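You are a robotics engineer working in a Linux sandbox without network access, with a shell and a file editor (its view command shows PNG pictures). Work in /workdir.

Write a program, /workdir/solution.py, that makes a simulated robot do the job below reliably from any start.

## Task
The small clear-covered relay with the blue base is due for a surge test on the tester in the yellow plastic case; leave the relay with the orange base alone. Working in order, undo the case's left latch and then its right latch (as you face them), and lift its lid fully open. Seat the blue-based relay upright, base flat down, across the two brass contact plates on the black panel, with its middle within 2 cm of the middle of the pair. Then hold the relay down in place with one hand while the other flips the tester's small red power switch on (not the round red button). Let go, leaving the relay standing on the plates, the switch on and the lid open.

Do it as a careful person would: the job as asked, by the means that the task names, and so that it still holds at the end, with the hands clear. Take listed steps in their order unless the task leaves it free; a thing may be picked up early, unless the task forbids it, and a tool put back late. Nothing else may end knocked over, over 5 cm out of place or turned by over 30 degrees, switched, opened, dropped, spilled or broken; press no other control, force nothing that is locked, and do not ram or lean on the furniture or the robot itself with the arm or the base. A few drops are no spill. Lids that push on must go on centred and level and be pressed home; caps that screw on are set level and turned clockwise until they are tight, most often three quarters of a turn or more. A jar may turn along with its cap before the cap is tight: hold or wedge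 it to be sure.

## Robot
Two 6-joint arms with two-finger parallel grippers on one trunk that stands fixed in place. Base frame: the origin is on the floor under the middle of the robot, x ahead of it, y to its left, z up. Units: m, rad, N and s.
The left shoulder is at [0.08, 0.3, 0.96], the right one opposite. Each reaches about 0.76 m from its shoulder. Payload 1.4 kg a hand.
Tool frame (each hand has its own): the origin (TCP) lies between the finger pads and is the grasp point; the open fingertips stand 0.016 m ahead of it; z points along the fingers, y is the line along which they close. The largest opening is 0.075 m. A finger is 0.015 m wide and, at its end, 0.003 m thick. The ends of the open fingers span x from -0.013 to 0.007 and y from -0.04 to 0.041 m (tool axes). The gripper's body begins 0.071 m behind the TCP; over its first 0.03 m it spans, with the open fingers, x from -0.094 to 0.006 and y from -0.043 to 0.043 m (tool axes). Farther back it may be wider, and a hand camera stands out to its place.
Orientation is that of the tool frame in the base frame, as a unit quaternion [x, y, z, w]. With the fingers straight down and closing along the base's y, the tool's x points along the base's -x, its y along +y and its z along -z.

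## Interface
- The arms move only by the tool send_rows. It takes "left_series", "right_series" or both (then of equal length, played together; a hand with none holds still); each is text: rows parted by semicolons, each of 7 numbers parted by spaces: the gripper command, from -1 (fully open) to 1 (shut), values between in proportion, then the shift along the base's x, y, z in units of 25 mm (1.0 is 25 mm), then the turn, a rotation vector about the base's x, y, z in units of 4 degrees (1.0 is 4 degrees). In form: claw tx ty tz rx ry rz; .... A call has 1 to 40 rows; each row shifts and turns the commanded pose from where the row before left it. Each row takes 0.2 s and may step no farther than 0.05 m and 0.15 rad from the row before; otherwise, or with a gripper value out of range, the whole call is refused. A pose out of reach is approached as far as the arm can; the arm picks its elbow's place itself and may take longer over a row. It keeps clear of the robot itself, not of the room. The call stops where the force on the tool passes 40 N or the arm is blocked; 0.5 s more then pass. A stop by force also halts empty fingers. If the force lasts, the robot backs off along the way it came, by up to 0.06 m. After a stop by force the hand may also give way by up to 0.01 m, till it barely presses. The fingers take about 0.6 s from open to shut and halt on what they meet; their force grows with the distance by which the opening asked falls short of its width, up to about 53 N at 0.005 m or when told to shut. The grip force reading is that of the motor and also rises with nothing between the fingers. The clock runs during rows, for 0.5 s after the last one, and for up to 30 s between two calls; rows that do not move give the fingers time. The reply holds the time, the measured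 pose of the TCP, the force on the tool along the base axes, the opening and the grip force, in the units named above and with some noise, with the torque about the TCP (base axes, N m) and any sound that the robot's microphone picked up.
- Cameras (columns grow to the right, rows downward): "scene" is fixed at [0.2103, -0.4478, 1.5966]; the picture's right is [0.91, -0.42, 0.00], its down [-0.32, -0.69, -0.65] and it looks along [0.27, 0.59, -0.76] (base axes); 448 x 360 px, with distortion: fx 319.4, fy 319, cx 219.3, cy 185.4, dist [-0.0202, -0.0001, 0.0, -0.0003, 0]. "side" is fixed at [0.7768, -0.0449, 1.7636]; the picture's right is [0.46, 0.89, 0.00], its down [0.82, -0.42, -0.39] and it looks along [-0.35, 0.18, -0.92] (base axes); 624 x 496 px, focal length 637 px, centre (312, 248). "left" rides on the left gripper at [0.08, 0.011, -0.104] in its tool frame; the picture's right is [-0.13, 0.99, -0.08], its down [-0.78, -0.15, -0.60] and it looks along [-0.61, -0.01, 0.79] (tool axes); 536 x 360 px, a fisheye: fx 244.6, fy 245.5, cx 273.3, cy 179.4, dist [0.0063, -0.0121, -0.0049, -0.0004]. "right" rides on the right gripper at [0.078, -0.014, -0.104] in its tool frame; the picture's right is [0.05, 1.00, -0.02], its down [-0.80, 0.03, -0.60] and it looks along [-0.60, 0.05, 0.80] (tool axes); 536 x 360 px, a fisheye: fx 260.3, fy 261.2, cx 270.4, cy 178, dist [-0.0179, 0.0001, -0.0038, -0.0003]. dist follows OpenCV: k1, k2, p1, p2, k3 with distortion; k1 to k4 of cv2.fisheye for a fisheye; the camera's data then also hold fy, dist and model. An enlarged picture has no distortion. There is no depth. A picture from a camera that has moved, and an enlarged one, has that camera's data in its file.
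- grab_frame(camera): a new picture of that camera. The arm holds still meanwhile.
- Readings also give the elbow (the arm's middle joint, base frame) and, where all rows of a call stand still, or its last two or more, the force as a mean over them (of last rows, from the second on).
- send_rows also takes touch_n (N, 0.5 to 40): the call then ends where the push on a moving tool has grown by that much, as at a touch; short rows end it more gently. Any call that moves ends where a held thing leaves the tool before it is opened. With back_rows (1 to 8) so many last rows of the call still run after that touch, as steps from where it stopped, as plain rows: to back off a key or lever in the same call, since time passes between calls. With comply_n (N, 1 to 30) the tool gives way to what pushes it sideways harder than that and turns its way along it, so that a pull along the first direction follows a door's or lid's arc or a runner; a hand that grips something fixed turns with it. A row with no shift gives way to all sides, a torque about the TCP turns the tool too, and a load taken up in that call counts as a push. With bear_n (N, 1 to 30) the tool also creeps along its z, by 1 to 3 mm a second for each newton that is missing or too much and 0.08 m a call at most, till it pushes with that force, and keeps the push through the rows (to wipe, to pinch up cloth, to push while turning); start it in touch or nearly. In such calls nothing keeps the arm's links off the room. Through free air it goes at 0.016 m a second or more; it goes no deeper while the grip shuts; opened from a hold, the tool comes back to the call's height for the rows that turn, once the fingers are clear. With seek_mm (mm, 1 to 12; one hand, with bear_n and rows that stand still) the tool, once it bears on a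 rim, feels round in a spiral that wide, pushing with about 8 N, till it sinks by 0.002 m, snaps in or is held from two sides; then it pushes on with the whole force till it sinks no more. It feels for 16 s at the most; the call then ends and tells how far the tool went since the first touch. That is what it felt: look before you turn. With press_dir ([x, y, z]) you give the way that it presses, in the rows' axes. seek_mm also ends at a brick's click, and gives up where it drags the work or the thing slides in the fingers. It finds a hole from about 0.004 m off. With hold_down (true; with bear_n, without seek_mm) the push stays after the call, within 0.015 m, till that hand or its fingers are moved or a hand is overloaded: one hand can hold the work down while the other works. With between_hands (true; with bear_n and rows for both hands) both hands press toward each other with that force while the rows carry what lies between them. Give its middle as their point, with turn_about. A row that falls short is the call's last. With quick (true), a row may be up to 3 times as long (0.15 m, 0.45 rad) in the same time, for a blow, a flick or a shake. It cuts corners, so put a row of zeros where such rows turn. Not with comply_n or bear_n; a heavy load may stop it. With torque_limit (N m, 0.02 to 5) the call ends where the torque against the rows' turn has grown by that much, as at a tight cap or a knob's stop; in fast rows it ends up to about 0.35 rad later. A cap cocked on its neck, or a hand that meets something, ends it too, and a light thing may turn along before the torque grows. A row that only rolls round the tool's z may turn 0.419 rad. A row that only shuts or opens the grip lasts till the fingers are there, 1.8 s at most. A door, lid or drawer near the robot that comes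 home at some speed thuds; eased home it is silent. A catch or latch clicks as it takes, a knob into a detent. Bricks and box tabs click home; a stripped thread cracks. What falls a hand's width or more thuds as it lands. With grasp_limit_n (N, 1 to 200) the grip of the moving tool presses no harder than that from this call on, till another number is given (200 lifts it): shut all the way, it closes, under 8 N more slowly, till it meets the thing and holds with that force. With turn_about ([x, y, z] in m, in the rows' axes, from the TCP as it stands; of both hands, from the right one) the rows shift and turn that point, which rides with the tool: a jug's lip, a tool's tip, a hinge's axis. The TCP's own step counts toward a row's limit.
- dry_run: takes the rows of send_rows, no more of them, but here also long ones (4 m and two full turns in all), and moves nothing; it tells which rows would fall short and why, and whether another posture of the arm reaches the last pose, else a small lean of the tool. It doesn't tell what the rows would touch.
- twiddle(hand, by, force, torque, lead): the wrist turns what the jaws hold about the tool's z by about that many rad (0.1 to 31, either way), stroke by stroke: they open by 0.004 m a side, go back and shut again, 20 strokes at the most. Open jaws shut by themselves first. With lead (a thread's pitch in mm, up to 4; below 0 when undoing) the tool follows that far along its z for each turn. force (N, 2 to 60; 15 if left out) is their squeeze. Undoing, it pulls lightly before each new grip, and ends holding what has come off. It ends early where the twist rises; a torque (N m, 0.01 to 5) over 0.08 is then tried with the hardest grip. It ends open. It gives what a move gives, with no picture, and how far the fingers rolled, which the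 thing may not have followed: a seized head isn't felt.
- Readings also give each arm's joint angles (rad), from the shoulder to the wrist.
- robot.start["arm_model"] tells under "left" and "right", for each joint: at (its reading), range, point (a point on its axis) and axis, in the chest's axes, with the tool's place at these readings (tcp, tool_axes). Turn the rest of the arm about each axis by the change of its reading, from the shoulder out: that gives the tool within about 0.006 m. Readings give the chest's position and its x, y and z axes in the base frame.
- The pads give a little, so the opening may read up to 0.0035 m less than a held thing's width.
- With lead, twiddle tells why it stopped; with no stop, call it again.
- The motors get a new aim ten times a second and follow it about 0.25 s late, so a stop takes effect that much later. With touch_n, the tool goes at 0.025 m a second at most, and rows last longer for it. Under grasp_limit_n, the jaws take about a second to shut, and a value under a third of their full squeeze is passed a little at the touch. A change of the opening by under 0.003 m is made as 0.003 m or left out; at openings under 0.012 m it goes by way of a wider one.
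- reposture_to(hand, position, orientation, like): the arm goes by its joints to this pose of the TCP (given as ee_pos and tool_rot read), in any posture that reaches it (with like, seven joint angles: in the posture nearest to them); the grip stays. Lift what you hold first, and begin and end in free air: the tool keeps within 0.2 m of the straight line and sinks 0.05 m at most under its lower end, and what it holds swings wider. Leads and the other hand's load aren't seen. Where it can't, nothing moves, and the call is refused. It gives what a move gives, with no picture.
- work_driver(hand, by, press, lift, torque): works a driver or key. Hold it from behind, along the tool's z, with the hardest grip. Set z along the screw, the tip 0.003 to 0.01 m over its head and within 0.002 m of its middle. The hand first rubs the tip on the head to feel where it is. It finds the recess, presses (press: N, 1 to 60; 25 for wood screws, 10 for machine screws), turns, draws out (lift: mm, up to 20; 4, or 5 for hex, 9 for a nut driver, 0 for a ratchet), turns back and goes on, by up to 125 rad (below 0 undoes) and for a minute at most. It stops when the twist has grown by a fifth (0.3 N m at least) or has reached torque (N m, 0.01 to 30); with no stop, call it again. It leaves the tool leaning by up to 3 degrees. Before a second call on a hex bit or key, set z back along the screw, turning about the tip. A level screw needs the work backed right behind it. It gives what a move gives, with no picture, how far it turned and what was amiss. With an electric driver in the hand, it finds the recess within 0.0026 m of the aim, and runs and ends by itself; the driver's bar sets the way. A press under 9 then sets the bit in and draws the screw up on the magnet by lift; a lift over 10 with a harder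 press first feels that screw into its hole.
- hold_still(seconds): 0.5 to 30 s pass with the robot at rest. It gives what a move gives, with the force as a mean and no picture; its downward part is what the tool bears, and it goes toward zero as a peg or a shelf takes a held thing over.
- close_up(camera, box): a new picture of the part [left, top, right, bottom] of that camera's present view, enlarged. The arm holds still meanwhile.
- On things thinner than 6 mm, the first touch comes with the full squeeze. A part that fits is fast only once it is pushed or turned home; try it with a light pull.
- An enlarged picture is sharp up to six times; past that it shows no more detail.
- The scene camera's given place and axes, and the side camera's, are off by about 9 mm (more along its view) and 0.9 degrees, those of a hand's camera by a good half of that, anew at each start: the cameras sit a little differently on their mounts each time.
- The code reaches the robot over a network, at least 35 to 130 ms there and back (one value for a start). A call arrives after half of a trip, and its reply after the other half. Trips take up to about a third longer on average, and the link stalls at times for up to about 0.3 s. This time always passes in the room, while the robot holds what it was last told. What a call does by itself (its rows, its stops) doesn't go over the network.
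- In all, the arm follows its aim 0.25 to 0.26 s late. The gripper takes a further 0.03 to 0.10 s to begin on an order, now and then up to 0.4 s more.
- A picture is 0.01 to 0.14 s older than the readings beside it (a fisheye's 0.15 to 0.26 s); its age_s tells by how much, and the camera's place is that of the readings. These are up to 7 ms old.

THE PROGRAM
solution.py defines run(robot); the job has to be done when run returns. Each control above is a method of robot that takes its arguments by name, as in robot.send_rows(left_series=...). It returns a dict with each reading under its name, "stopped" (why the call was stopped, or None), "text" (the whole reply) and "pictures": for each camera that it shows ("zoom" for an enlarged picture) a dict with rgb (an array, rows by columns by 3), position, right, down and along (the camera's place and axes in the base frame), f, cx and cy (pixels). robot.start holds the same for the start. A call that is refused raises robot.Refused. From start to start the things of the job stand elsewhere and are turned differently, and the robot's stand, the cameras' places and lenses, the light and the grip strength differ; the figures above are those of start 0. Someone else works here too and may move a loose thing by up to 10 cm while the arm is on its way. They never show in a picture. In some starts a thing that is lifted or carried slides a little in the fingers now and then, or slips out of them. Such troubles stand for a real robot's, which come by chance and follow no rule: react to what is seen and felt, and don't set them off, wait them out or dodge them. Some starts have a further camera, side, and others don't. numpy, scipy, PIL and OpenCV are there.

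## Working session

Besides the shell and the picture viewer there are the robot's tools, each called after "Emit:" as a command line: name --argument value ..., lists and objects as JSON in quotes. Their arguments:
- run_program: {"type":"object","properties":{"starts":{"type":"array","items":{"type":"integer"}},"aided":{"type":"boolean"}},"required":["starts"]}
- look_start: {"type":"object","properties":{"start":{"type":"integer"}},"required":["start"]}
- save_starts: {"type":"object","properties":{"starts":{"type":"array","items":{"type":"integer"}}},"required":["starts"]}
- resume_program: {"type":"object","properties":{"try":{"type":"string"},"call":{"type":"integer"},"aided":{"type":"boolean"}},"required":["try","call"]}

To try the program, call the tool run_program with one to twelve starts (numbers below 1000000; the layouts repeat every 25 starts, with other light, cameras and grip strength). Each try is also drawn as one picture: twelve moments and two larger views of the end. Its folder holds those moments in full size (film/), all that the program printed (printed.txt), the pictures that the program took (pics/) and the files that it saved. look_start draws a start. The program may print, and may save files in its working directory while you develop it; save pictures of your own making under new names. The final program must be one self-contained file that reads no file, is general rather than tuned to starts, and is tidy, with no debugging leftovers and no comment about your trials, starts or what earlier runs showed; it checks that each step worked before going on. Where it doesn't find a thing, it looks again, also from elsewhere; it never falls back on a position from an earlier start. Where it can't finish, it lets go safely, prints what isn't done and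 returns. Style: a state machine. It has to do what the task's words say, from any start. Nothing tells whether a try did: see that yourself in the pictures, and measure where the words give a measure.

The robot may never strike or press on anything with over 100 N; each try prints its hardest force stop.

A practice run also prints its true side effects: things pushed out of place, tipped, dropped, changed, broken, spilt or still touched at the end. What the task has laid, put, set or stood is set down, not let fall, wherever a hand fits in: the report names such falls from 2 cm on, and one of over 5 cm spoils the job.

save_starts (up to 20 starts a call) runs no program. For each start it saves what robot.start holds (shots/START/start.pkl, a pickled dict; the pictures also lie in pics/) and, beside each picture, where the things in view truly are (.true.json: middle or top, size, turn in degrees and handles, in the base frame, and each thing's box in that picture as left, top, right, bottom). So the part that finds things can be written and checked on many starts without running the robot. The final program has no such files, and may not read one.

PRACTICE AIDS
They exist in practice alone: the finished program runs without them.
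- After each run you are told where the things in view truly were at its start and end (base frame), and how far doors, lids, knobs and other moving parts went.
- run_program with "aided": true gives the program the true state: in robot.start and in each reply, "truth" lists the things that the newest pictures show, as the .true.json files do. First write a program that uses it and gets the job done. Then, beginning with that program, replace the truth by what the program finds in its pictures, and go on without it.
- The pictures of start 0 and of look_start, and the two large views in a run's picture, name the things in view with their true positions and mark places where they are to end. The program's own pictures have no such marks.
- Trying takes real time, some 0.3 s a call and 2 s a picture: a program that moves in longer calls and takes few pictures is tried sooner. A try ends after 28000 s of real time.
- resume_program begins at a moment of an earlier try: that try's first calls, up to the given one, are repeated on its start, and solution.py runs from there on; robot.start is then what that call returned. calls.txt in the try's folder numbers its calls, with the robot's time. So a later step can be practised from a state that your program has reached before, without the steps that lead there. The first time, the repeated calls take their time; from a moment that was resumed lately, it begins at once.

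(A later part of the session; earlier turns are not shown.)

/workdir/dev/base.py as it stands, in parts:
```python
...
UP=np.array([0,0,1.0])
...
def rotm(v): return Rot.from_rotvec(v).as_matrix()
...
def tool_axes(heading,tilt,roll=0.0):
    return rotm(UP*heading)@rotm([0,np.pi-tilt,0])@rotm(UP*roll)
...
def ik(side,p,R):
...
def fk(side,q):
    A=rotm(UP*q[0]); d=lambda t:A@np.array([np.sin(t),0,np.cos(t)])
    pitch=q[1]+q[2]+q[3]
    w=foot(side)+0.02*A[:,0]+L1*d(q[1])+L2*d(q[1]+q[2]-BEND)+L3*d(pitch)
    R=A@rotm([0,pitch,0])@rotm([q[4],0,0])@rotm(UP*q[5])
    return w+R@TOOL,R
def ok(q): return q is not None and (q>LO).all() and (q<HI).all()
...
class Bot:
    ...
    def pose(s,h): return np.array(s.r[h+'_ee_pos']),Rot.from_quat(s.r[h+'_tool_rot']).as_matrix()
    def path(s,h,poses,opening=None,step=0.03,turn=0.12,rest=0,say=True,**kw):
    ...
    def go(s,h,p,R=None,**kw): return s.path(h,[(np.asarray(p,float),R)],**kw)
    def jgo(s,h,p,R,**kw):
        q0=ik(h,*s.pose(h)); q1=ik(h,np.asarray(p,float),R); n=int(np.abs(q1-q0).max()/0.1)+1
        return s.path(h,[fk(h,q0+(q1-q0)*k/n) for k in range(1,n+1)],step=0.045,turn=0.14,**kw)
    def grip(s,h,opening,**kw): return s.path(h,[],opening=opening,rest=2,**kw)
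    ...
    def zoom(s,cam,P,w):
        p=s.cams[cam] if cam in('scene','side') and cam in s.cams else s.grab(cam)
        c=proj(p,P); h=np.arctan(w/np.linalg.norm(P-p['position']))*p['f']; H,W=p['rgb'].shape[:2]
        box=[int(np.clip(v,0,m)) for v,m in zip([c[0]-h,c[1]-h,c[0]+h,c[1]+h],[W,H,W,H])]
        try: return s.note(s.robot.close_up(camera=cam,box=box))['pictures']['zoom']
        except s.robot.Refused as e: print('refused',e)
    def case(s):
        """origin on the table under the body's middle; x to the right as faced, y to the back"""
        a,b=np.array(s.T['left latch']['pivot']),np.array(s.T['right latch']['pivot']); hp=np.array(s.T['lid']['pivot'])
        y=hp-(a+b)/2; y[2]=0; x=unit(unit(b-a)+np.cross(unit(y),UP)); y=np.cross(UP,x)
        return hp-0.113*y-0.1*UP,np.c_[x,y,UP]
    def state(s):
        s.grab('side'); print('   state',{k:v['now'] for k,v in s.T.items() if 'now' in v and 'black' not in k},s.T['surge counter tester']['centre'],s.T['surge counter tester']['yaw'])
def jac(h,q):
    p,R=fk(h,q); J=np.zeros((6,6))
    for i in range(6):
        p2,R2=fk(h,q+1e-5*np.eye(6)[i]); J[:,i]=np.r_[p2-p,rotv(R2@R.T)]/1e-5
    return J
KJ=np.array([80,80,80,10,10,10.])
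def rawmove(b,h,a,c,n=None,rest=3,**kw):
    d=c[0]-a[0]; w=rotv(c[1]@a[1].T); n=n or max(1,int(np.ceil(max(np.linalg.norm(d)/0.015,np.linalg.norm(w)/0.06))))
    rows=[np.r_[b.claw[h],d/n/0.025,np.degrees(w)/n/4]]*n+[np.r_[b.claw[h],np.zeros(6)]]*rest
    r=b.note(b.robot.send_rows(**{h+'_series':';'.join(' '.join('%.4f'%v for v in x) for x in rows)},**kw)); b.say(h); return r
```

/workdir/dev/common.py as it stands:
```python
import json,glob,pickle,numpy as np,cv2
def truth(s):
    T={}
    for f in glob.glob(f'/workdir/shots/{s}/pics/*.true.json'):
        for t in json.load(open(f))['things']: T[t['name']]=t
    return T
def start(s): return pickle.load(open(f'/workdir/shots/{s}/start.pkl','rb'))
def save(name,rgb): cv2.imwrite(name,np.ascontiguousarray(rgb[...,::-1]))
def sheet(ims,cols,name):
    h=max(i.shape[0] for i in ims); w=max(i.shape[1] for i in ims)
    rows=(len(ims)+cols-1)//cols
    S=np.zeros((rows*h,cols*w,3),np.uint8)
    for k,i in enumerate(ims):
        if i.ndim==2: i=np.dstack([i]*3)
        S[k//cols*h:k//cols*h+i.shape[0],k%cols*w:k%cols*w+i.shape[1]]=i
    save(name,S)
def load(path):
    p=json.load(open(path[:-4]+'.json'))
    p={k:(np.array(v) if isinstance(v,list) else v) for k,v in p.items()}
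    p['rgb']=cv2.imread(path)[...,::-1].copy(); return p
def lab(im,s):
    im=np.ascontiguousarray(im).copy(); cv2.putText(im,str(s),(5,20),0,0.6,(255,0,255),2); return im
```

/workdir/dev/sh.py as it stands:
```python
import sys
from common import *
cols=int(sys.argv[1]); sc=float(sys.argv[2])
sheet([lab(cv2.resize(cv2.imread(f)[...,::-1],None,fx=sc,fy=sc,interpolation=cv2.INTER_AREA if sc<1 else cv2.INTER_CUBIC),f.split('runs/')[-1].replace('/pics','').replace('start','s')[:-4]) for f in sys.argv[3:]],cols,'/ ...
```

Emit:
resume_program --try "005_start22" --call 9 --aided true

```text
start 22: the program ran to its end; ended at 33 s after 32 calls; force stops 0; side effects: surge latch left is still touched; picture: runs/009_start22/film.png
truly, at the start (base frame, m): surge counter tester left latch middle [0.438, 0.161, 0.851], turned to 0.0 degrees (shut 0.0, open 168.0); surge counter tester right latch middle [0.51, -0.023, 0.851], turned to 0.0 degrees (shut 0.0, open 168.0); surge counter tester lid middle [0.589, 0.114, 0.876], turned to -0.0 degrees (shut 0.0, open 105.0); 24 volt relay middle [0.396, 0.018, 0.773], turned 81.0 degrees; 110 volt relay middle [0.513, -0.152, 0.773], turned -135.0 degrees; surge counter tester middle [0.568, 0.106, 0.794], turned -69.0 degrees; deep black case left handle middle [0.656, -0.152, 0.849], turned to -0.0 degrees (shut 0.0, open 90.0)
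truly, at the end (base frame, m): surge counter tester left latch middle [0.438, 0.161, 0.851], turned to -0.0 degrees (shut 0.0, open 168.0); surge counter tester right latch middle [0.51, -0.023, 0.851], turned to 0.0 degrees (shut 0.0, open 168.0); surge counter tester lid middle [0.589, 0.114, 0.876], turned to -0.0 degrees (shut 0.0, open 105.0); 24 volt relay middle [0.396, 0.018, 0.773], turned 81.0 degrees; surge counter tester middle [0.569, 0.106, 0.794], turned -69.0 degrees; 110 volt relay middle [0.513, -0.152, 0.773], turned -135.0 degrees; deep black case left handle middle [0.656, -0.152, 0.849], turned to -0.0 degrees (shut 0.0, open 90.0)
truly, parts that move: surge counter tester left latch turns from 0 (shut) to 168 (open) degrees: 0 at the start, 0 to 0 on the way, -0 at the end; surge counter tester right latch turns from 0 (shut) to 168 (open) degrees: 0 at the start, 0 to 0 on the way, 0 at the end; surge counter tester lid turns from 0 (shut) to 105 (open) degrees: -0 at the start, -0 to -0 on the way, -0 at the end; deep black case left handle turns from 0 (shut) to 90 (open) degrees: -0 at the start, -0 to -0 on the way, -0 at the end; surge counter tester fire button slides from 0 (shut) to 4 (open) mm: -0 at the start, -0 to -0 on the way, -0 at the end
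#4 l [0.4268, 0.1578, 0.8525] err [-1.1  0.5 -6.5] F [4.5, -1.8, -0.4] op 0.048 
#5 l [0.4281, 0.1576, 0.8588] err [ 0.2  0.3 -0.2] F [5.9, -2.6, -1.4] op 0.048 
#6 l [0.4283, 0.1589, 0.859] err [-2.6  0.2  0.2] F [-0.73, -0.21, -0.31] op 0.048 
#7 l [0.4292, 0.1599, 0.859] err [-1.9 -0.1  0. ] F [-2.2, 0.65, -0.89] op 0.048 
#8 l [0.4329, 0.1614, 0.8617] err [0.9 0.4 2.7] F [-3.42, 1.2, 0.06] op 0.048 
#9 l [0.4334, 0.1618, 0.8618] err [-2.3 -0.7  0.1] F [-6.64, 1.9, 0.5] op 0.048 
#10 l [0.4335, 0.1617, 0.8617] err [-2.7 -1.2 -0.1] F [-8.07, 1.32, 1.2] op 0.048 
#14 l [0.4354, 0.1615, 0.8611] err [ 1.9 -0.2 -0.6] F [-6.68, 1.26, 0.62] op 0.0276 
#15 l [0.435, 0.1609, 0.8609] err None F [-1.81, -1.05, 4.42] op 0.0276 
[-0.09615387 -0.54263656  0.07      ]
   state {'left latch': -0.0, 'right latch': 0.0, 'lid': -0.0, 'fire button': -0.0} [0.569, 0.106, 0.794] -69.0
#17 l [0.4352, 0.1613, 0.8599] err None F [-1.93, -1.22, 4.67] op 0.0276 
[-0.1597549  -0.43148392  0.02      ]
   state {'left latch': -0.0, 'right latch': 0.0, 'lid': -0.0, 'fire button': -0.0} [0.569, 0.106, 0.794] -69.0
#19 l [0.4355, 0.1614, 0.859] err None F [-3.38, -1.1, 4.3] op 0.0276 
[-0.08535337 -0.4608848   0.13      ]
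   state {'left latch': -0.0, 'right latch': 0.0, 'lid': -0.0, 'fire button': -0.0} [0.569, 0.106, 0.794] -69.0
#21 l [0.4355, 0.1611, 0.8582] err None F [-3.76, 0.55, 4.63] op 0.0276 
[-0.10852818 -0.24743006  0.06      ]
   state {'left latch': -0.0, 'right latch': 0.0, 'lid': -0.0, 'fire button': -0.0} [0.569, 0.106, 0.794] -69.0
#23 l [0.4359, 0.1613, 0.8574] err None F [-5.39, 0.62, 5.39] op 0.0276 
[-0.07087776 -0.36983286 -0.03      ]
   state {'left latch': -0.0, 'right latch': 0.0, 'lid': -0.0, 'fire button': -0.0} [0.569, 0.106, 0.794] -69.0
#25 l [0.4362, 0.1614, 0.8568] err None F [-5.65, 0.0, 5.39] op 0.0276 
[-0.16560481 -0.36465744 -0.06      ]
   state {'left latch': -0.0, 'right latch': 0.0, 'lid': -0.0, 'fire button': -0.0} [0.569, 0.106, 0.794] -69.0
#27 l [0.4368, 0.1614, 0.8559] err None F [-5.4, -0.73, 4.79] op 0.0276 
[-0.03457631 -0.16912859  0.08      ]
   state {'left latch': -0.0, 'right latch': 0.0, 'lid': -0.0, 'fire button': -0.0} [0.569, 0.106, 0.794] -69.0
#29 l [0.4371, 0.1611, 0.8555] err None F [-6.21, -0.25, 4.25] op 0.0276 
[-0.0287264  -0.23595507  0.01      ]
   state {'left latch': -0.0, 'right latch': 0.0, 'lid': -0.0, 'fire button': -0.0} [0.569, 0.106, 0.794] -69.0
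```

```bash
cd /workdir/dev; f=(../runs/009_start22/pics/*zoom.png); python3 sh.py 4 0.85 ${f[@]: -4}; head -3 ../runs/009_start22/calls.txt
```

```text
1 1.8 s send_rows
2 3.6 s send_rows
3 3.8 s grab_frame
```

View /workdir/dev/v/s.png

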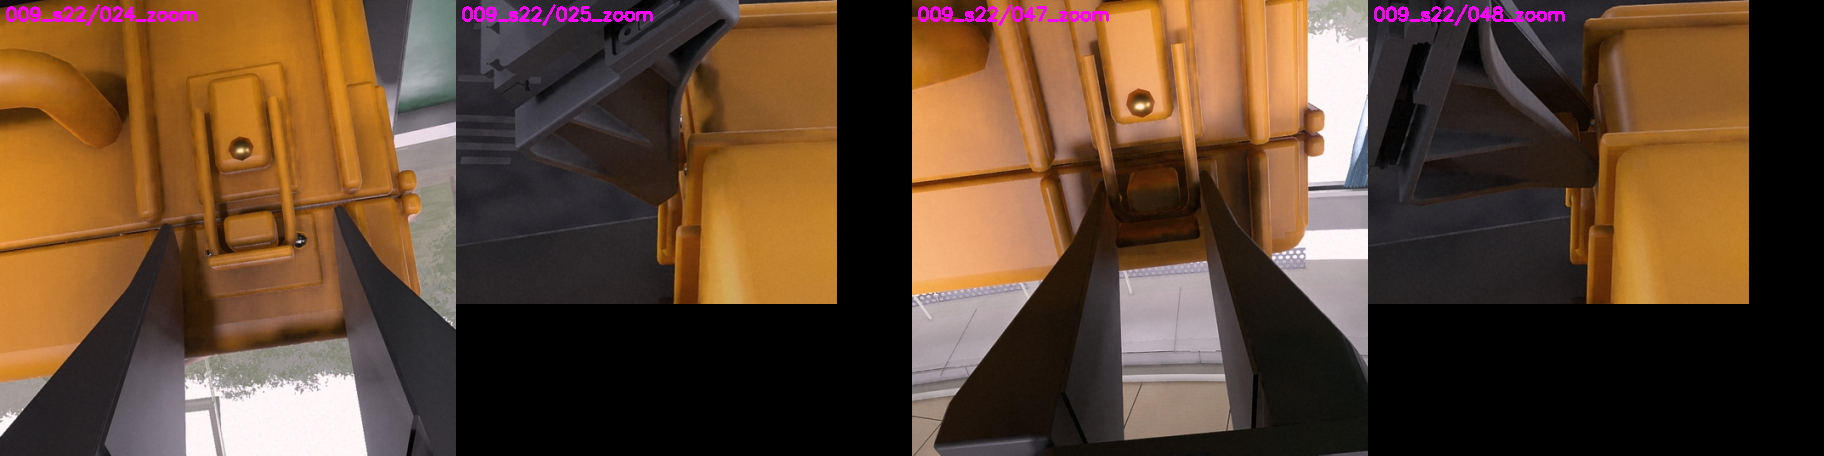

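```bash
cd /workdir/dev; cat > e4.py <<'E'
def run(robot):
    b=Bot(robot); O,C=b.case(); W=lambda *p:O+C@np.array(p); hd=np.arctan2(C[1,1],C[0,1]); h='right'
    for k in('left','right'): b.go(k,b.pose(k)[0]+[-0.04,0,0.1],tool_axes(0,0.6))
    R=tool_axes(hd-np.pi/2,np.radians(45))
    b.go('left',W(-0.2,-0.125,0.2),R); b.go('left',W(-0.2,-0.125,0.09),R)
    b.zoom('left',W(-0.099,-0.125,0.1),0.05); b.zoom('left',W(-0.099,-0.125,0.1),0.12)
    R=tool_axes(hd,np.radians(45)); sx=-0.099
    b.go(h,W(sx,-0.19,0.18),R); b.zoom(h,W(sx,-0.13,0.11),0.08)
    b.go(h,W(sx,-0.16,0.13),R,opening=0); b.zoom(h,W(sx,-0.13,0.11),0.06)
    b.zoom('left',W(-0.099,-0.125,0.11),0.05)
E
cat base.py e4.py > ../solution.py
```

```text
(no output)
```

Emit:
run_program --starts '[22]' --aided true

```text
start 22: the program ran to its end; ended at 14 s after 16 calls; force stops 0; side effects: none; picture: runs/010_start22/film.png
truly, at the start (base frame, m): surge counter tester left latch middle [0.438, 0.161, 0.851], turned to 0.0 degrees (shut 0.0, open 168.0); surge counter tester right latch middle [0.51, -0.023, 0.851], turned to 0.0 degrees (shut 0.0, open 168.0); surge counter tester lid middle [0.589, 0.114, 0.876], turned to -0.0 degrees (shut 0.0, open 105.0); 24 volt relay middle [0.396, 0.018, 0.773], turned 81.0 degrees; 110 volt relay middle [0.513, -0.152, 0.773], turned -135.0 degrees; surge counter tester middle [0.568, 0.106, 0.794], turned -69.0 degrees; deep black case left handle middle [0.656, -0.152, 0.849], turned to -0.0 degrees (shut 0.0, open 90.0)
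truly, at the end (base frame, m): surge counter tester left latch middle [0.438, 0.161, 0.851], turned to 0.0 degrees (shut 0.0, open 168.0); surge counter tester right latch middle [0.51, -0.023, 0.851], turned to 0.0 degrees (shut 0.0, open 168.0); surge counter tester lid middle [0.589, 0.114, 0.876], turned to -0.0 degrees (shut 0.0, open 105.0); 24 volt relay middle [0.396, 0.018, 0.773], turned 81.0 degrees; surge counter tester middle [0.568, 0.106, 0.794], turned -69.0 degrees; 110 volt relay middle [0.513, -0.152, 0.773], turned -135.0 degrees; deep black case left handle middle [0.656, -0.152, 0.849], turned to -0.0 degrees (shut 0.0, open 90.0)
truly, parts that move: surge counter tester left latch turns from 0 (shut) to 168 (open) degrees: 0 at the start, 0 to 0 on the way, 0 at the end; surge counter tester right latch turns from 0 (shut) to 168 (open) degrees: 0 at the start, 0 to 0 on the way, 0 at the end; surge counter tester lid turns from 0 (shut) to 105 (open) degrees: -0 at the start, -0 to -0 on the way, -0 at the end; deep black case left handle turns from 0 (shut) to 90 (open) degrees: -0 at the start, -0 to -0 on the way, -0 at the end; surge counter tester power switch turns from -18 (shut) to 18 (open) degrees: -18 at the start, -18 to -18 on the way, -18 at the end; surge counter tester fire button slides from 0 (shut) to 4 (open) mm: -0 at the start, -0 to -0 on the way, -0 at the end
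#2 l [0.3569, 0.2996, 0.9853] err [0.1 1.3 0.6] F [3.6, -0.8, 2.4] op 0.075 
#3 r [0.2683, -0.3002, 0.9869] err [ 2.7 -0.2  2.7] F [2.2, 0.2, 4.0] op 0.075 
#4 l [0.3979, 0.2552, 0.9441] err [-1.3  0.7 -0.9] F [-4.3, -1.4, -2.4] op 0.075 
#5 l [0.4027, 0.2552, 0.8392] err [3.5 0.7 4.2] F [-0.4, 0.2, 2.5] op 0.075 
#10 r [0.3733, 0.1348, 0.9259] err [-2.5 -1.9  0.9] F [-3.8, -6.3, -0.3] op 0.075 
#13 r [0.4003, 0.1469, 0.8736] err [-3.4 -0.8 -1.4] F [-3.4, -5.5, 1.5] op 0.0
```

```bash
cd /workdir/dev; cat > last.sh <<'E'
# usage: last.sh cols scale n : sheet of the last n zooms of the last run
d=$(ls -d /workdir/runs/* | tail -1); f=($d/pics/*zoom.png); python3 /workdir/dev/sh.py $1 $2 ${f[@]: -$3}
E
bash last.sh 3 1.1 5; cat ../runs/010*/pics/*zoom.json
```

```text
{"position": [0.3617, 0.3827, 0.8542], "right": [0.9375, 0.3335, 0.0994], "down": [-0.05, -0.1536, 0.9869], "along": [0.3444, -0.9302, -0.1273], "f": 1220.7, "cx": 299.6, "cy": 151.3, "age_s": 0.173}{"position": [0.3616, 0.3827, 0.8542], "right": [0.9375, 0.3335, 0.0994], "down": [-0.0499, -0.1536, 0.9869], "along": [0.3444, -0.9302, -0.1273], "f": 453.8, "cx": 284.5, "cy": 208.8, "age_s": 0.189}{"position": [0.2561, 0.0764, 0.938], "right": [-0.4721, 0.8751, -0.1065], "down": [0.0686, 0.1569, 0.9853], "along": [0.8789, 0.4579, -0.1341], "f": 589.8, "cx": 276.2, "cy": 476.4, "age_s": 0.232}{"position": [0.2842, 0.0876, 0.8869], "right": [-0.4756, 0.871, -0.1234], "down": [0.0657, 0.1752, 0.9823], "along": [0.8772, 0.4591, -0.1406], "f": 697.7, "cx": 291.6, "cy": 315.1, "age_s": 0.241}{"position": [0.3616, 0.3827, 0.8542], "right": [0.9375, 0.3335, 0.0993], "down": [-0.0499, -0.1536, 0.9869], "along": [0.3444, -0.9301, -0.1273], "f": 1197.3, "cx": 291.9, "cy": 97.7, "age_s": 0.175}
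```

View /workdir/dev/v/s.png

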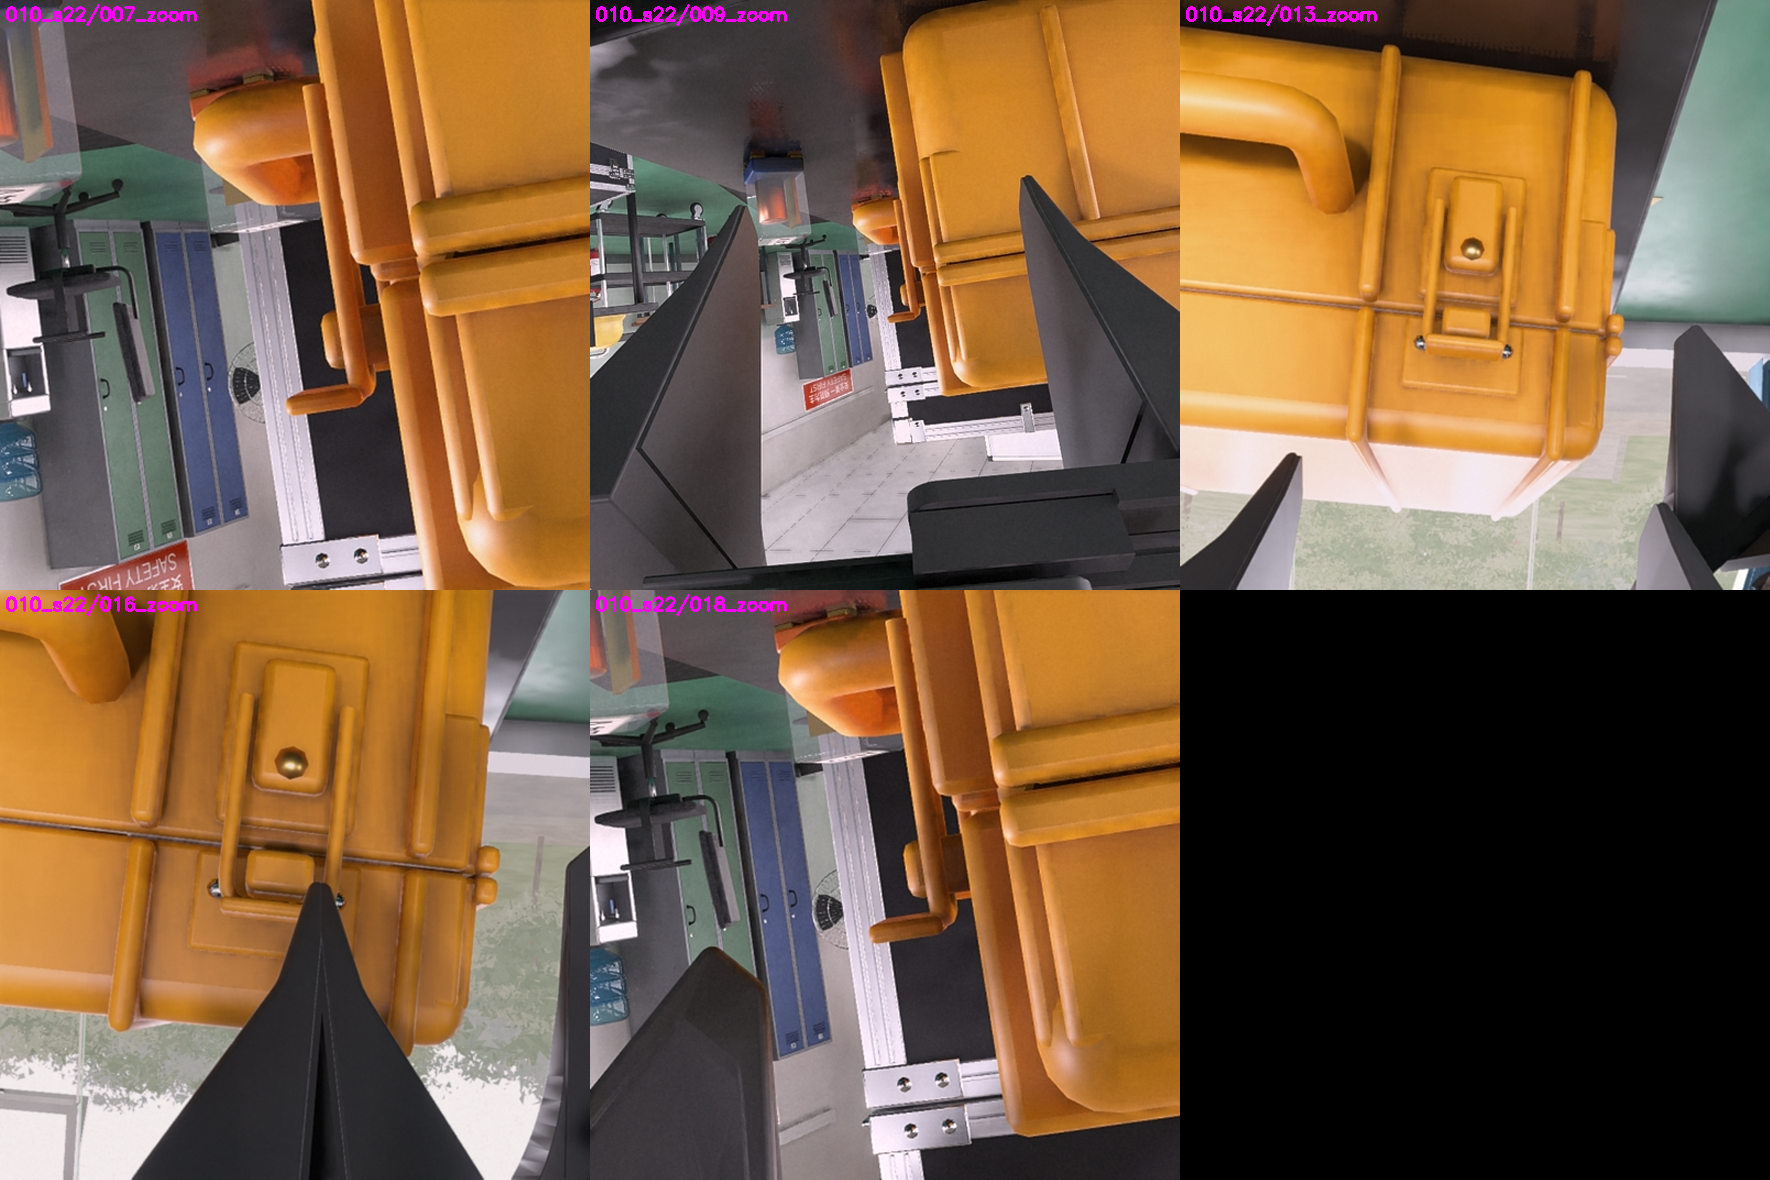

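```bash
cd /workdir/dev; cat > e4.py <<'E'
def run(robot):
    b=Bot(robot); O,C=b.case(); W=lambda *p:O+C@np.array(p); hd=np.arctan2(C[1,1],C[0,1]); h='right'
    for k in('left','right'): b.go(k,b.pose(k)[0]+[-0.04,0,0.1],tool_axes(0,0.6))
    R=tool_axes(hd-np.pi/2,np.radians(45))
    b.go('left',W(-0.3,-0.13,0.2),R); b.go('left',W(-0.3,-0.13,0.09),R)
    see=lambda:(b.zoom('left',W(-0.099,-0.13,0.11),0.055),b.state())
    R=tool_axes(hd,np.radians(25),-np.pi/2); sx=-0.099
    b.jgo(h,W(sx,-0.16,0.18),R,opening=0); b.zoom(h,W(sx,-0.12,0.11),0.08)
    t=-0.016*R[:,2]
    b.go(h,W(sx,-0.125,0.131)+t,R); 
    b.go(h,W(sx,-0.110,0.131)+t,R,step=0.004); see()
    b.go(h,b.pose(h)[0]+C@[0,0.004,-0.024],step=0.004,rest=2); see()
    for op in(0.012,0.02,0.035,0.06):
        b.grip(h,op); see(); print(b.r[h+'_gripper_force'])
E
cat base.py e4.py > ../solution.py; sed -i 's/cv2.imread(f)\[...,::-1\]/cv2.imread(f)[::(-1 if up(f) else 1),::(-1 if up(f) else 1),::-1]/; s/^cols=/import os\nup=lambda f:os.path.exists(f[:-4]+".json") and json.load(open(f[:-4]+".json"))["down"][2]>0.3\ncols=/' sh.py
```

```text
(no output)
```

Emit:
run_program --starts '[22]' --aided true

```text
start 22: the program crashed; ended at 8 s after 4 calls; force stops 0; side effects: none; picture: runs/011_start22/film.png
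truly, at the start (base frame, m): surge counter tester left latch middle [0.438, 0.161, 0.851], turned to 0.0 degrees (shut 0.0, open 168.0); surge counter tester right latch middle [0.51, -0.023, 0.851], turned to 0.0 degrees (shut 0.0, open 168.0); surge counter tester lid middle [0.589, 0.114, 0.876], turned to -0.0 degrees (shut 0.0, open 105.0); 24 volt relay middle [0.396, 0.018, 0.773], turned 81.0 degrees; 110 volt relay middle [0.513, -0.152, 0.773], turned -135.0 degrees; surge counter tester middle [0.568, 0.106, 0.794], turned -69.0 degrees; deep black case left handle middle [0.656, -0.152, 0.849], turned to -0.0 degrees (shut 0.0, open 90.0)
truly, at the end (base frame, m): surge counter tester left latch middle [0.438, 0.161, 0.851], turned to 0.0 degrees (shut 0.0, open 168.0); surge counter tester right latch middle [0.51, -0.023, 0.851], turned to 0.0 degrees (shut 0.0, open 168.0); surge counter tester lid middle [0.589, 0.114, 0.876], turned to -0.0 degrees (shut 0.0, open 105.0); 24 volt relay middle [0.396, 0.018, 0.773], turned 81.0 degrees; deep black case left latch middle [0.548, -0.315, 0.966], turned to 0.0 degrees (shut 0.0, open 168.0); surge counter tester middle [0.568, 0.106, 0.794], turned -69.0 degrees; 110 volt relay middle [0.513, -0.152, 0.773], turned -135.0 degrees; flat black case right latch middle [0.165, 0.707, 0.869], turned to 0.0 degrees (shut 0.0, open 168.0); deep black case left handle middle [0.656, -0.152, 0.849], turned to -0.0 degrees (shut 0.0, open 90.0)
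truly, parts that move: surge counter tester left latch turns from 0 (shut) to 168 (open) degrees: 0 at the start, 0 to 0 on the way, 0 at the end; surge counter tester right latch turns from 0 (shut) to 168 (open) degrees: 0 at the start, 0 to 0 on the way, 0 at the end; surge counter tester lid turns from 0 (shut) to 105 (open) degrees: -0 at the start, -0 to -0 on the way, -0 at the end; deep black case left handle turns from 0 (shut) to 90 (open) degrees: -0 at the start, -0 to -0 on the way, -0 at the end; flat black case right latch turns from 0 (shut) to 168 (open) degrees: 0 at the start, 0 to 0 on the way, 0 at the end; deep black case left latch turns from 0 (shut) to 168 (open) degrees: 0 at the start, 0 to 0 on the way, 0 at the end
#2 l [0.3569, 0.2996, 0.9853] err [0.1 1.3 0.6] F [3.6, -0.8, 2.4] op 0.075 
#3 r [0.2683, -0.3002, 0.9869] err [ 2.7 -0.2  2.7] F [2.2, 0.2, 4.0] op 0.075 
#4 l [0.3557, 0.3444, 0.9447] err [-2.1 -1.3 -0.3] F [-3.1, -2.8, -2.3] op 0.075 
#5 l [0.3613, 0.3487, 0.8381] err [3.5 3.  3.1] F [0.2, 0.7, 2.0] op 0.075 
Traceback (most recent call last):
  File "solution.py", line 101, in run
    b.jgo(h,W(sx,-0.16,0.18),R,opening=0); b.zoom(h,W(sx,-0.12,0.11),0.08)
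    ~~~~~^^^^^^^^^^^^^^^^^^^^^^^^^^^^^^^^
  File "solution.py", line 66, in jgo
    q0=ik(h,*s.pose(h)); q1=ik(h,np.asarray(p,float),R); n=int(np.abs(q1-q0).max()/0.1)+1
                                                                      ~~^~~
TypeError: unsupported operand type(s) for -: 'NoneType' and 'float'
```

```bash
cd /workdir/dev; bash last.sh 4 0.75 7
```

```text
Traceback (most recent call last):
  File "/workdir/dev/sh.py", line 6, in <module>
    sheet([lab(cv2.resize(cv2.imread(f)[::(-1 if up(f) else 1),::(-1 if up(f) else 1),::-1],None,fx=sc,fy=sc,interpolation=cv2.INTER_AREA if sc<1 else cv2.INTER_CUBIC),f.split('runs/')[-1].replace('/pics','').replace('start','s')[:-4]) for f in sys.argv[3:]],cols,'/workdir/dev/v/s.png')
    ~~~~~^^^^^^^^^^^^^^^^^^^^^^^^^^^^^^^^^^^^^^^^^^^^^^^^^^^^^^^^^^^^^^^^^^^^^^^^^^^^^^^^^^^^^^^^^^^^^^^^^^^^^^^^^^^^^^^^^^^^^^^^^^^^^^^^^^^^^^^^^^^^^^^^^^^^^^^^^^^^^^^^^^^^^^^^^^^^^^^^^^^^^^^^^^^^^^^^^^^^^^^^^^^^^^^^^^^^^^^^^^^^^^^^^^^^^^^^^^^^^^^^^^^^^^^^^^^^^^^^^^^^^^^^^^^^^^^^^^^^^^
  File "/workdir/dev/common.py", line 10, in sheet
    h=max(i.shape[0] for i in ims); w=max(i.shape[1] for i in ims)
ValueError: max() iterable argument is empty
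```

View /workdir/dev/v/s.png

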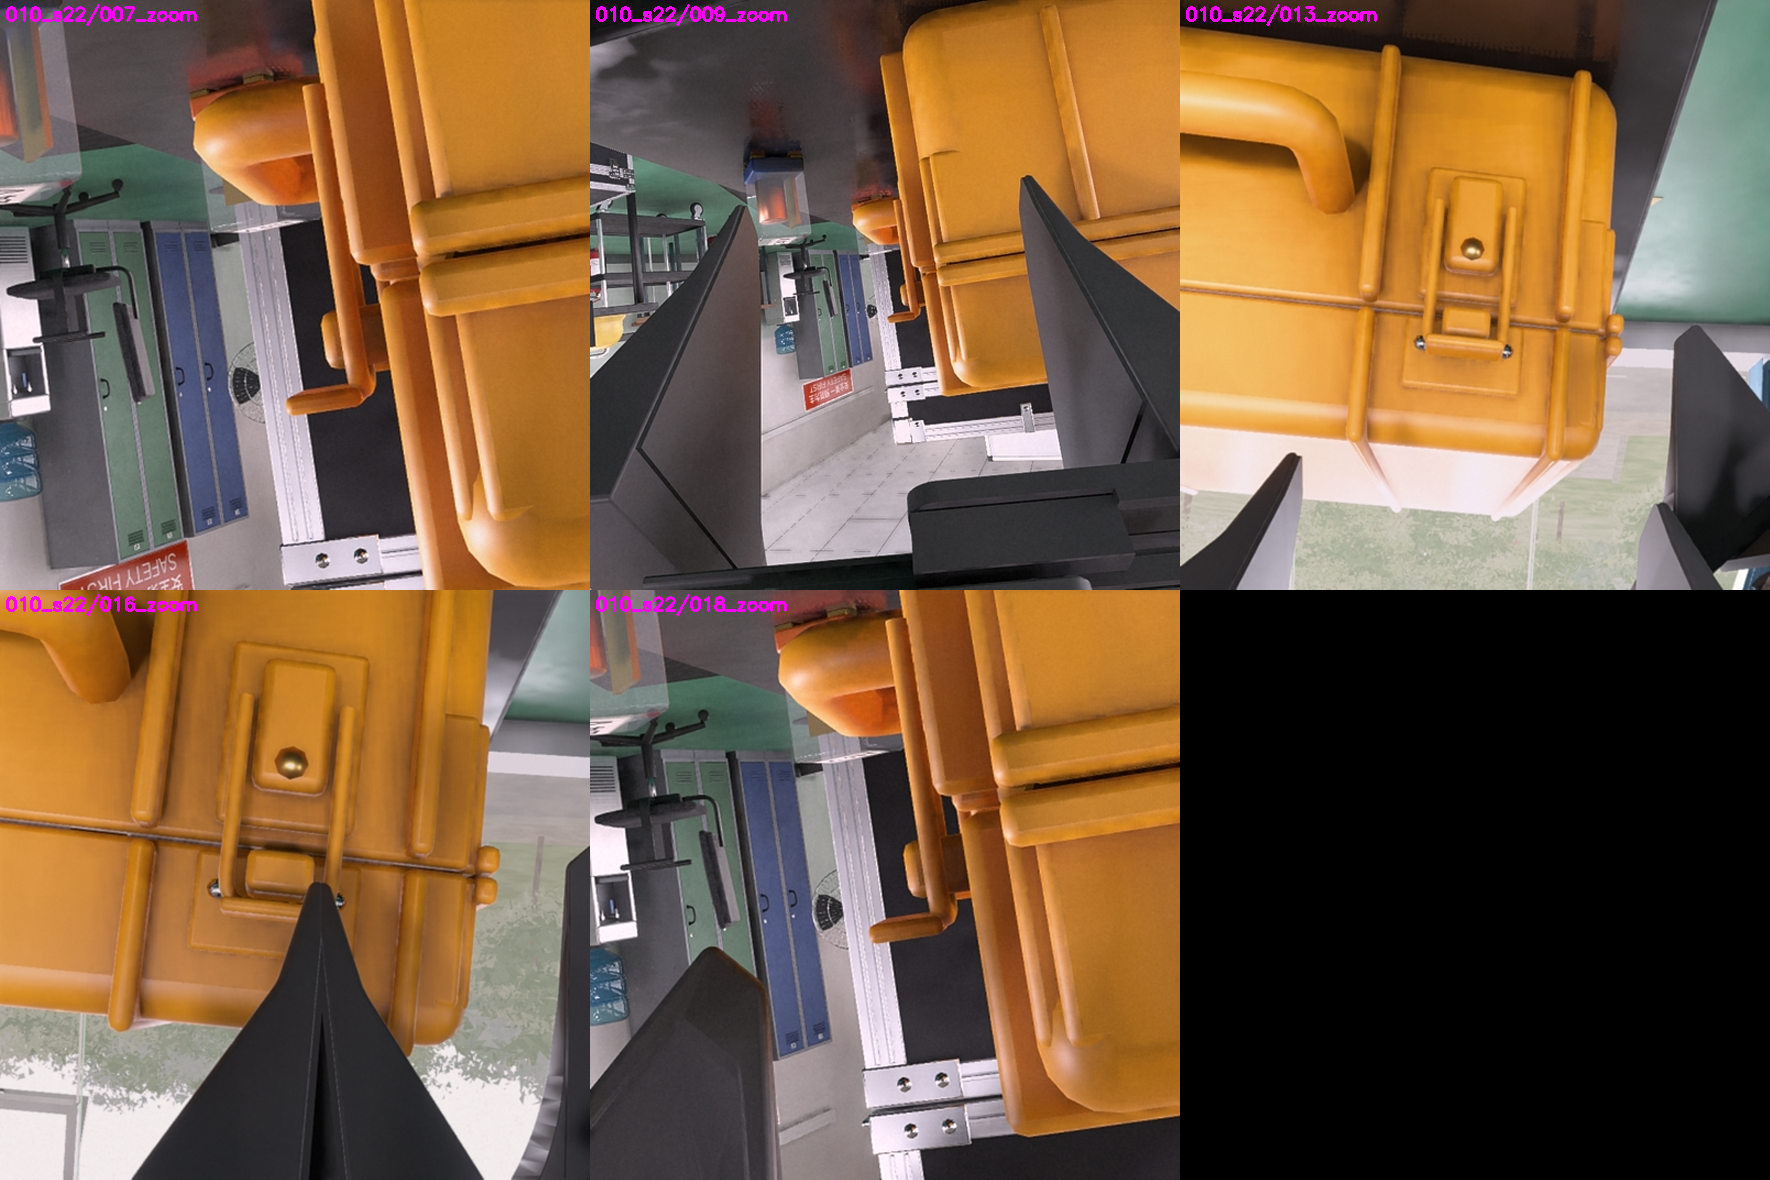

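```bash
cd /workdir/dev; sed -i "s/W(-0.3,-0.13,0.2)/W(-0.1,-0.17,0.22)/; s/W(-0.3,-0.13,0.09)/W(-0.1,-0.17,0.12)/; s/W(-0.099,-0.13,0.11),0.055/W(0.099,-0.13,0.11),0.055/; s/sx=-0.099/sx=0.099/; s/b.go('left',W(-0.1,-0.17,0.22),R)/b.go('left',W(-0.1,-0.17,0.22),R,opening=0)/" e4.py; cat base.py e4.py > ../solution.py; python3 -c "
from base import *
O=np.array([0.5889,0.1145,0.745]);hd=np.radians(21.5);C=rotm(UP*(hd-np.pi/2))
for r in(-1,1): print(ik('right',O+C@[0.099,-0.12,0.14],tool_axes(hd,np.radians(25),r*np.pi/2)))"
```

```text
[ 0.66810974  0.73501084  1.28582941  0.7008523   0.1223127  -1.30402708]
[0.48242055 0.65931888 1.41561961 0.63252177 0.04522276 1.667996  ]
```

Emit:
run_program --starts '[22]' --aided true

```text
start 22: the program ran to its end; ended at 28 s after 32 calls; force stops 0; side effects: surge lid is still touched; picture: runs/012_start22/film.png
truly, at the start (base frame, m): surge counter tester left latch middle [0.438, 0.161, 0.851], turned to 0.0 degrees (shut 0.0, open 168.0); surge counter tester right latch middle [0.51, -0.023, 0.851], turned to 0.0 degrees (shut 0.0, open 168.0); surge counter tester lid middle [0.589, 0.114, 0.876], turned to -0.0 degrees (shut 0.0, open 105.0); 24 volt relay middle [0.396, 0.018, 0.773], turned 81.0 degrees; 110 volt relay middle [0.513, -0.152, 0.773], turned -135.0 degrees; surge counter tester middle [0.568, 0.106, 0.794], turned -69.0 degrees; deep black case left handle middle [0.656, -0.152, 0.849], turned to -0.0 degrees (shut 0.0, open 90.0)
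truly, at the end (base frame, m): surge counter tester left latch middle [0.441, 0.161, 0.851], turned to 0.0 degrees (shut 0.0, open 168.0); surge counter tester right latch middle [0.489, -0.034, 0.836], turned to 49.4 degrees (shut 0.0, open 168.0); surge counter tester lid middle [0.592, 0.115, 0.876], turned to -0.0 degrees (shut 0.0, open 105.0); 24 volt relay middle [0.396, 0.018, 0.773], turned 81.0 degrees; 110 volt relay middle [0.513, -0.152, 0.773], turned -135.0 degrees; surge counter tester middle [0.572, 0.107, 0.794], turned -68.0 degrees; deep black case left handle middle [0.656, -0.152, 0.849], turned to -0.0 degrees (shut 0.0, open 90.0); deep black case middle [0.773, -0.363, 0.852], turned -61.0 degrees
truly, parts that move: surge counter tester left latch turns from 0 (shut) to 168 (open) degrees: 0 at the start, 0 to 0 on the way, 0 at the end; surge counter tester right latch turns from 0 (shut) to 168 (open) degrees: 0 at the start, 0 to 49.4 on the way, 49.4 at the end; surge counter tester lid turns from 0 (shut) to 105 (open) degrees: -0 at the start, -0 to 0.2 on the way, -0 at the end; deep black case left handle turns from 0 (shut) to 90 (open) degrees: -0 at the start, -0 to -0 on the way, -0 at the end; deep black case lid turns from 0 (shut) to 100 (open) degrees: -0 at the start, -0 to -0 on the way, -0 at the end
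#2 l [0.3569, 0.2986, 0.9858] err [0.1 0.3 1.1] F [1.8, 0.9, 1.6] op 0.075 
#3 r [0.269, -0.2997, 0.9871] err [3.4 0.4 2.9] F [1.8, -0.7, 2.4] op 0.075 
#4 l [0.3942, 0.1473, 0.9624] err [ 0.1  2.3 -2.6] F [-4.6, 0.9, -2.3] op 0.0 
#5 l [0.3967, 0.1443, 0.8703] err [ 2.6 -0.7  5.3] F [-2.1, 0.5, 2.5] op 0.0 
#6 r [0.4713, -0.0402, 0.9246] err [-5.2 -3.8 -0.4] F [0.3, 1.5, 0.3] op 0.0 
#9 r [0.5012, -0.0248, 0.8912] err [-1.6  1.2  0.7] F [-7.0, -4.2, -1.3] op 0.0 
#10 r [0.5176, -0.0185, 0.8921] err [0.9 2.  1.6] F [-8.9, -4.8, -1.0] op 0.0 
   state {'left latch': 0.0, 'right latch': 0.0, 'lid': -0.0} [0.568, 0.106, 0.794] -69.0
#14 r [0.5184, -0.0184, 0.8781] err [-2.9 -1.4 10. ] F [-3.65, -1.48, 4.79] op 0.0 
   state {'left latch': 0.0, 'right latch': 0.0, 'lid': -0.0} [0.569, 0.106, 0.794] -69.0
#18 r [0.514, -0.021, 0.8778] err [-4.4 -2.6 -0.3] F [-3.2, 0.0, 5.8] op 0.011 
   state {'left latch': 0.0, 'right latch': 9.6, 'lid': 0.2} [0.569, 0.107, 0.794] -68.0
0.1
#22 r [0.51, -0.0222, 0.8776] err [-4.  -1.2 -0.2] F [1.14, 1.12, 0.98] op 0.0198 
   state {'left latch': 0.0, 'right latch': 30.5, 'lid': -0.0} [0.57, 0.107, 0.794] -68.0
0.0
#26 r [0.5046, -0.025, 0.8753] err [-5.4 -2.8 -2.3] F [-0.84, 0.9, 1.96] op 0.0344 
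   state {'left latch': 0.0, 'right latch': 49.3, 'lid': -0.0} [0.57, 0.107, 0.794] -68.0
0.0
#30 r [0.4956, -0.0295, 0.8719] err [-9.  -4.5 -3.4] F [-1.57, 0.84, 3.14] op 0.06 
   state {'left latch': 0.0, 'right latch': 49.4, 'lid': -0.0} [0.572, 0.107, 0.794] -68.0
0.0
```

```bash
cd /workdir/dev; bash last.sh 4 0.7 7
```

```text
(no output)
```

View /workdir/dev/v/s.png

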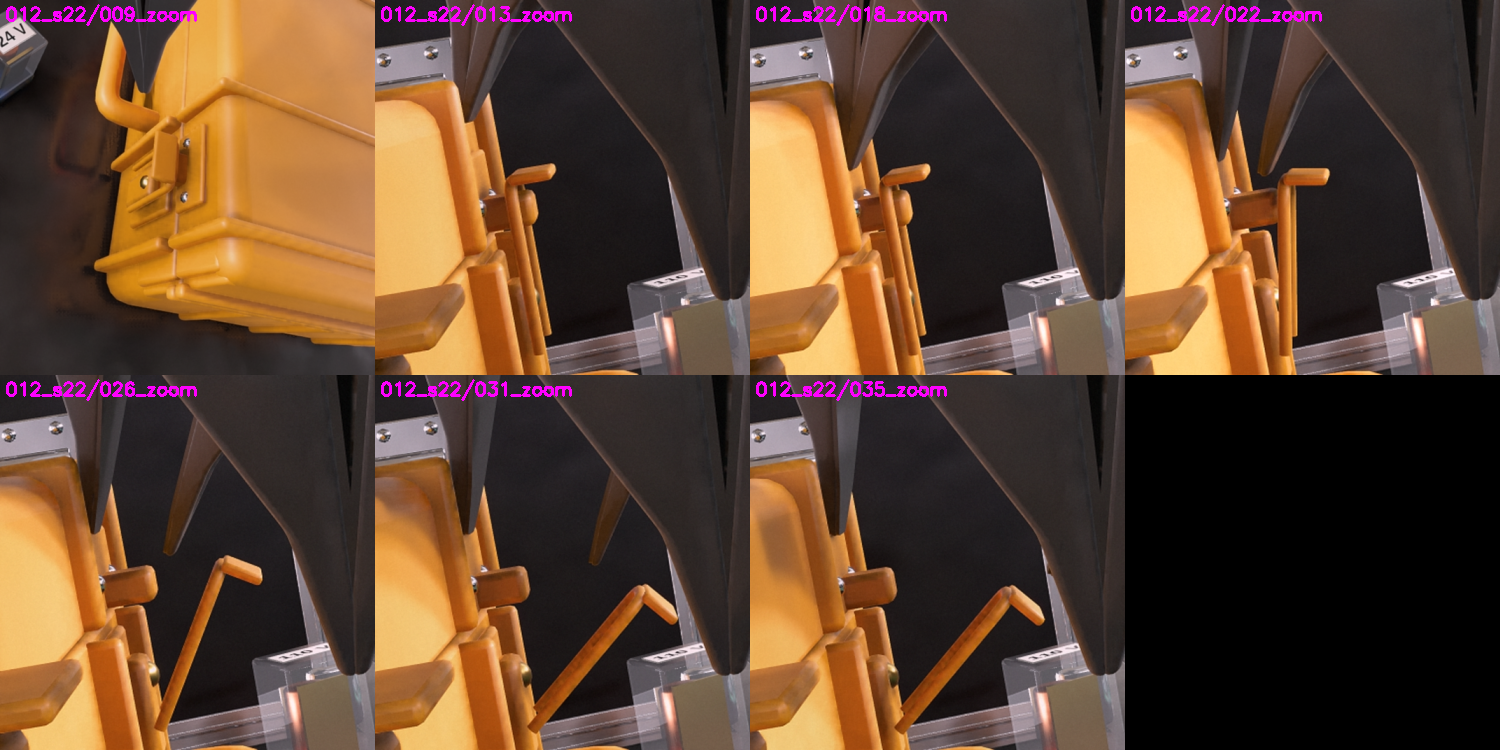

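```bash
cd /workdir/dev; cat >> base.py <<'E'
def push(b,h,F,F0=np.zeros(3),**kw):
    q=ik(h,*b.pose(h)); G=jac(h,q)[:3].T/KJ[:,None]
    return rawmove(b,h,fk(h,q+G@F0),fk(h,q+G@F),**kw)
E
cat > e5.py <<'E'
def run(robot):
    b=Bot(robot); O,C=b.case(); W=lambda *p:O+C@np.array(p); hd=np.arctan2(C[1,1],C[0,1])
    for k in('left','right'): b.go(k,b.pose(k)[0]+[-0.04,0,0.1],tool_axes(0,0.6))
    for h,sx,roll in(('left',-0.099,1),('right',0.099,-1)):
        home=b.pose(h)
        if not ok(ik(h,W(sx,-0.12,0.14),tool_axes(hd,np.radians(25),roll*np.pi/2))): roll=-roll
        R=tool_axes(hd,np.radians(25),roll*np.pi/2); print(roll)
        b.jgo(h,W(sx,-0.16,0.18),R,opening=0)
        t=-0.016*R[:,2]
        b.go(h,W(sx,-0.125,0.131)+t,R); 
        b.go(h,W(sx,-0.113,0.128)+t,R,step=0.004)
        F=C@[0,3,-13]; push(b,h,F)
        b.grip(h,0.012); b.state()
        push(b,h,0*F,F); b.grip(h,0)
        P=[]
        for a in(20,40,60,80,100,120,140,155):
            R=tool_axes(hd,np.radians(25+20*a/155),roll*np.pi/2); r=np.interp(a,[20,60],[0.05,0.038]); a=np.radians(a)
            P.append((W(sx,-0.1226-r*np.sin(a),0.068+r*np.cos(a))-0.016*R[:,2]+0.012*R[:,0],R))
        b.path(h,P[:4],step=0.01); b.state()
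        b.path(h,P[4:],step=0.01); b.state()
        b.path(h,[(b.pose(h)[0]+C@[0,-0.02,0.01],None),(W(sx,-0.19,0.18),None)]); b.state()
        b.jgo(h,*home)
    h='left'; sx=-0.099; R=tool_axes(hd,np.radians(60))
    b.jgo(h,W(sx,-0.17,0.13),R,opening=0.04); b.zoom(h,W(sx,-0.12,0.09),0.08)
    b.go(h,W(sx,-0.128,0.114),R,step=0.01);b.go(h,W(sx,-0.128,0.114),R,step=0.01); b.zoom(h,W(sx,-0.12,0.1),0.06)
    b.grip(h,0); b.zoom(h,W(sx,-0.12,0.1),0.06)
    p0=b.pose(h)[0]; H=W(sx,0.113,0.1)
    for a0,a1 in((0,20),(20,45),(45,70),(70,90)):
        b.path(h,[(H+rotm(-C[:,0]*np.radians(a))@(p0-H),R) for a in np.linspace(a0,a1,7)[1:]]); b.state()
    b.zoom(h,b.pose(h)[0],0.06)
    b.grip(h,0.04); b.state()
    b.go(h,W(-0.15,-0.2,0.33),R); b.state()
    b.zoom('side',W(0,0,0.1),0.16); b.zoom('scene',W(0,0,0.1),0.2)
    for k,v in b.T.items():
        if 'black' not in k: print(v, (C.T@(np.array(v['centre'])-b.case()[0])).round(4) if 'centre' in v else '')
E
cat base.py e5.py > ../solution.py
```

```text
(no output)
```

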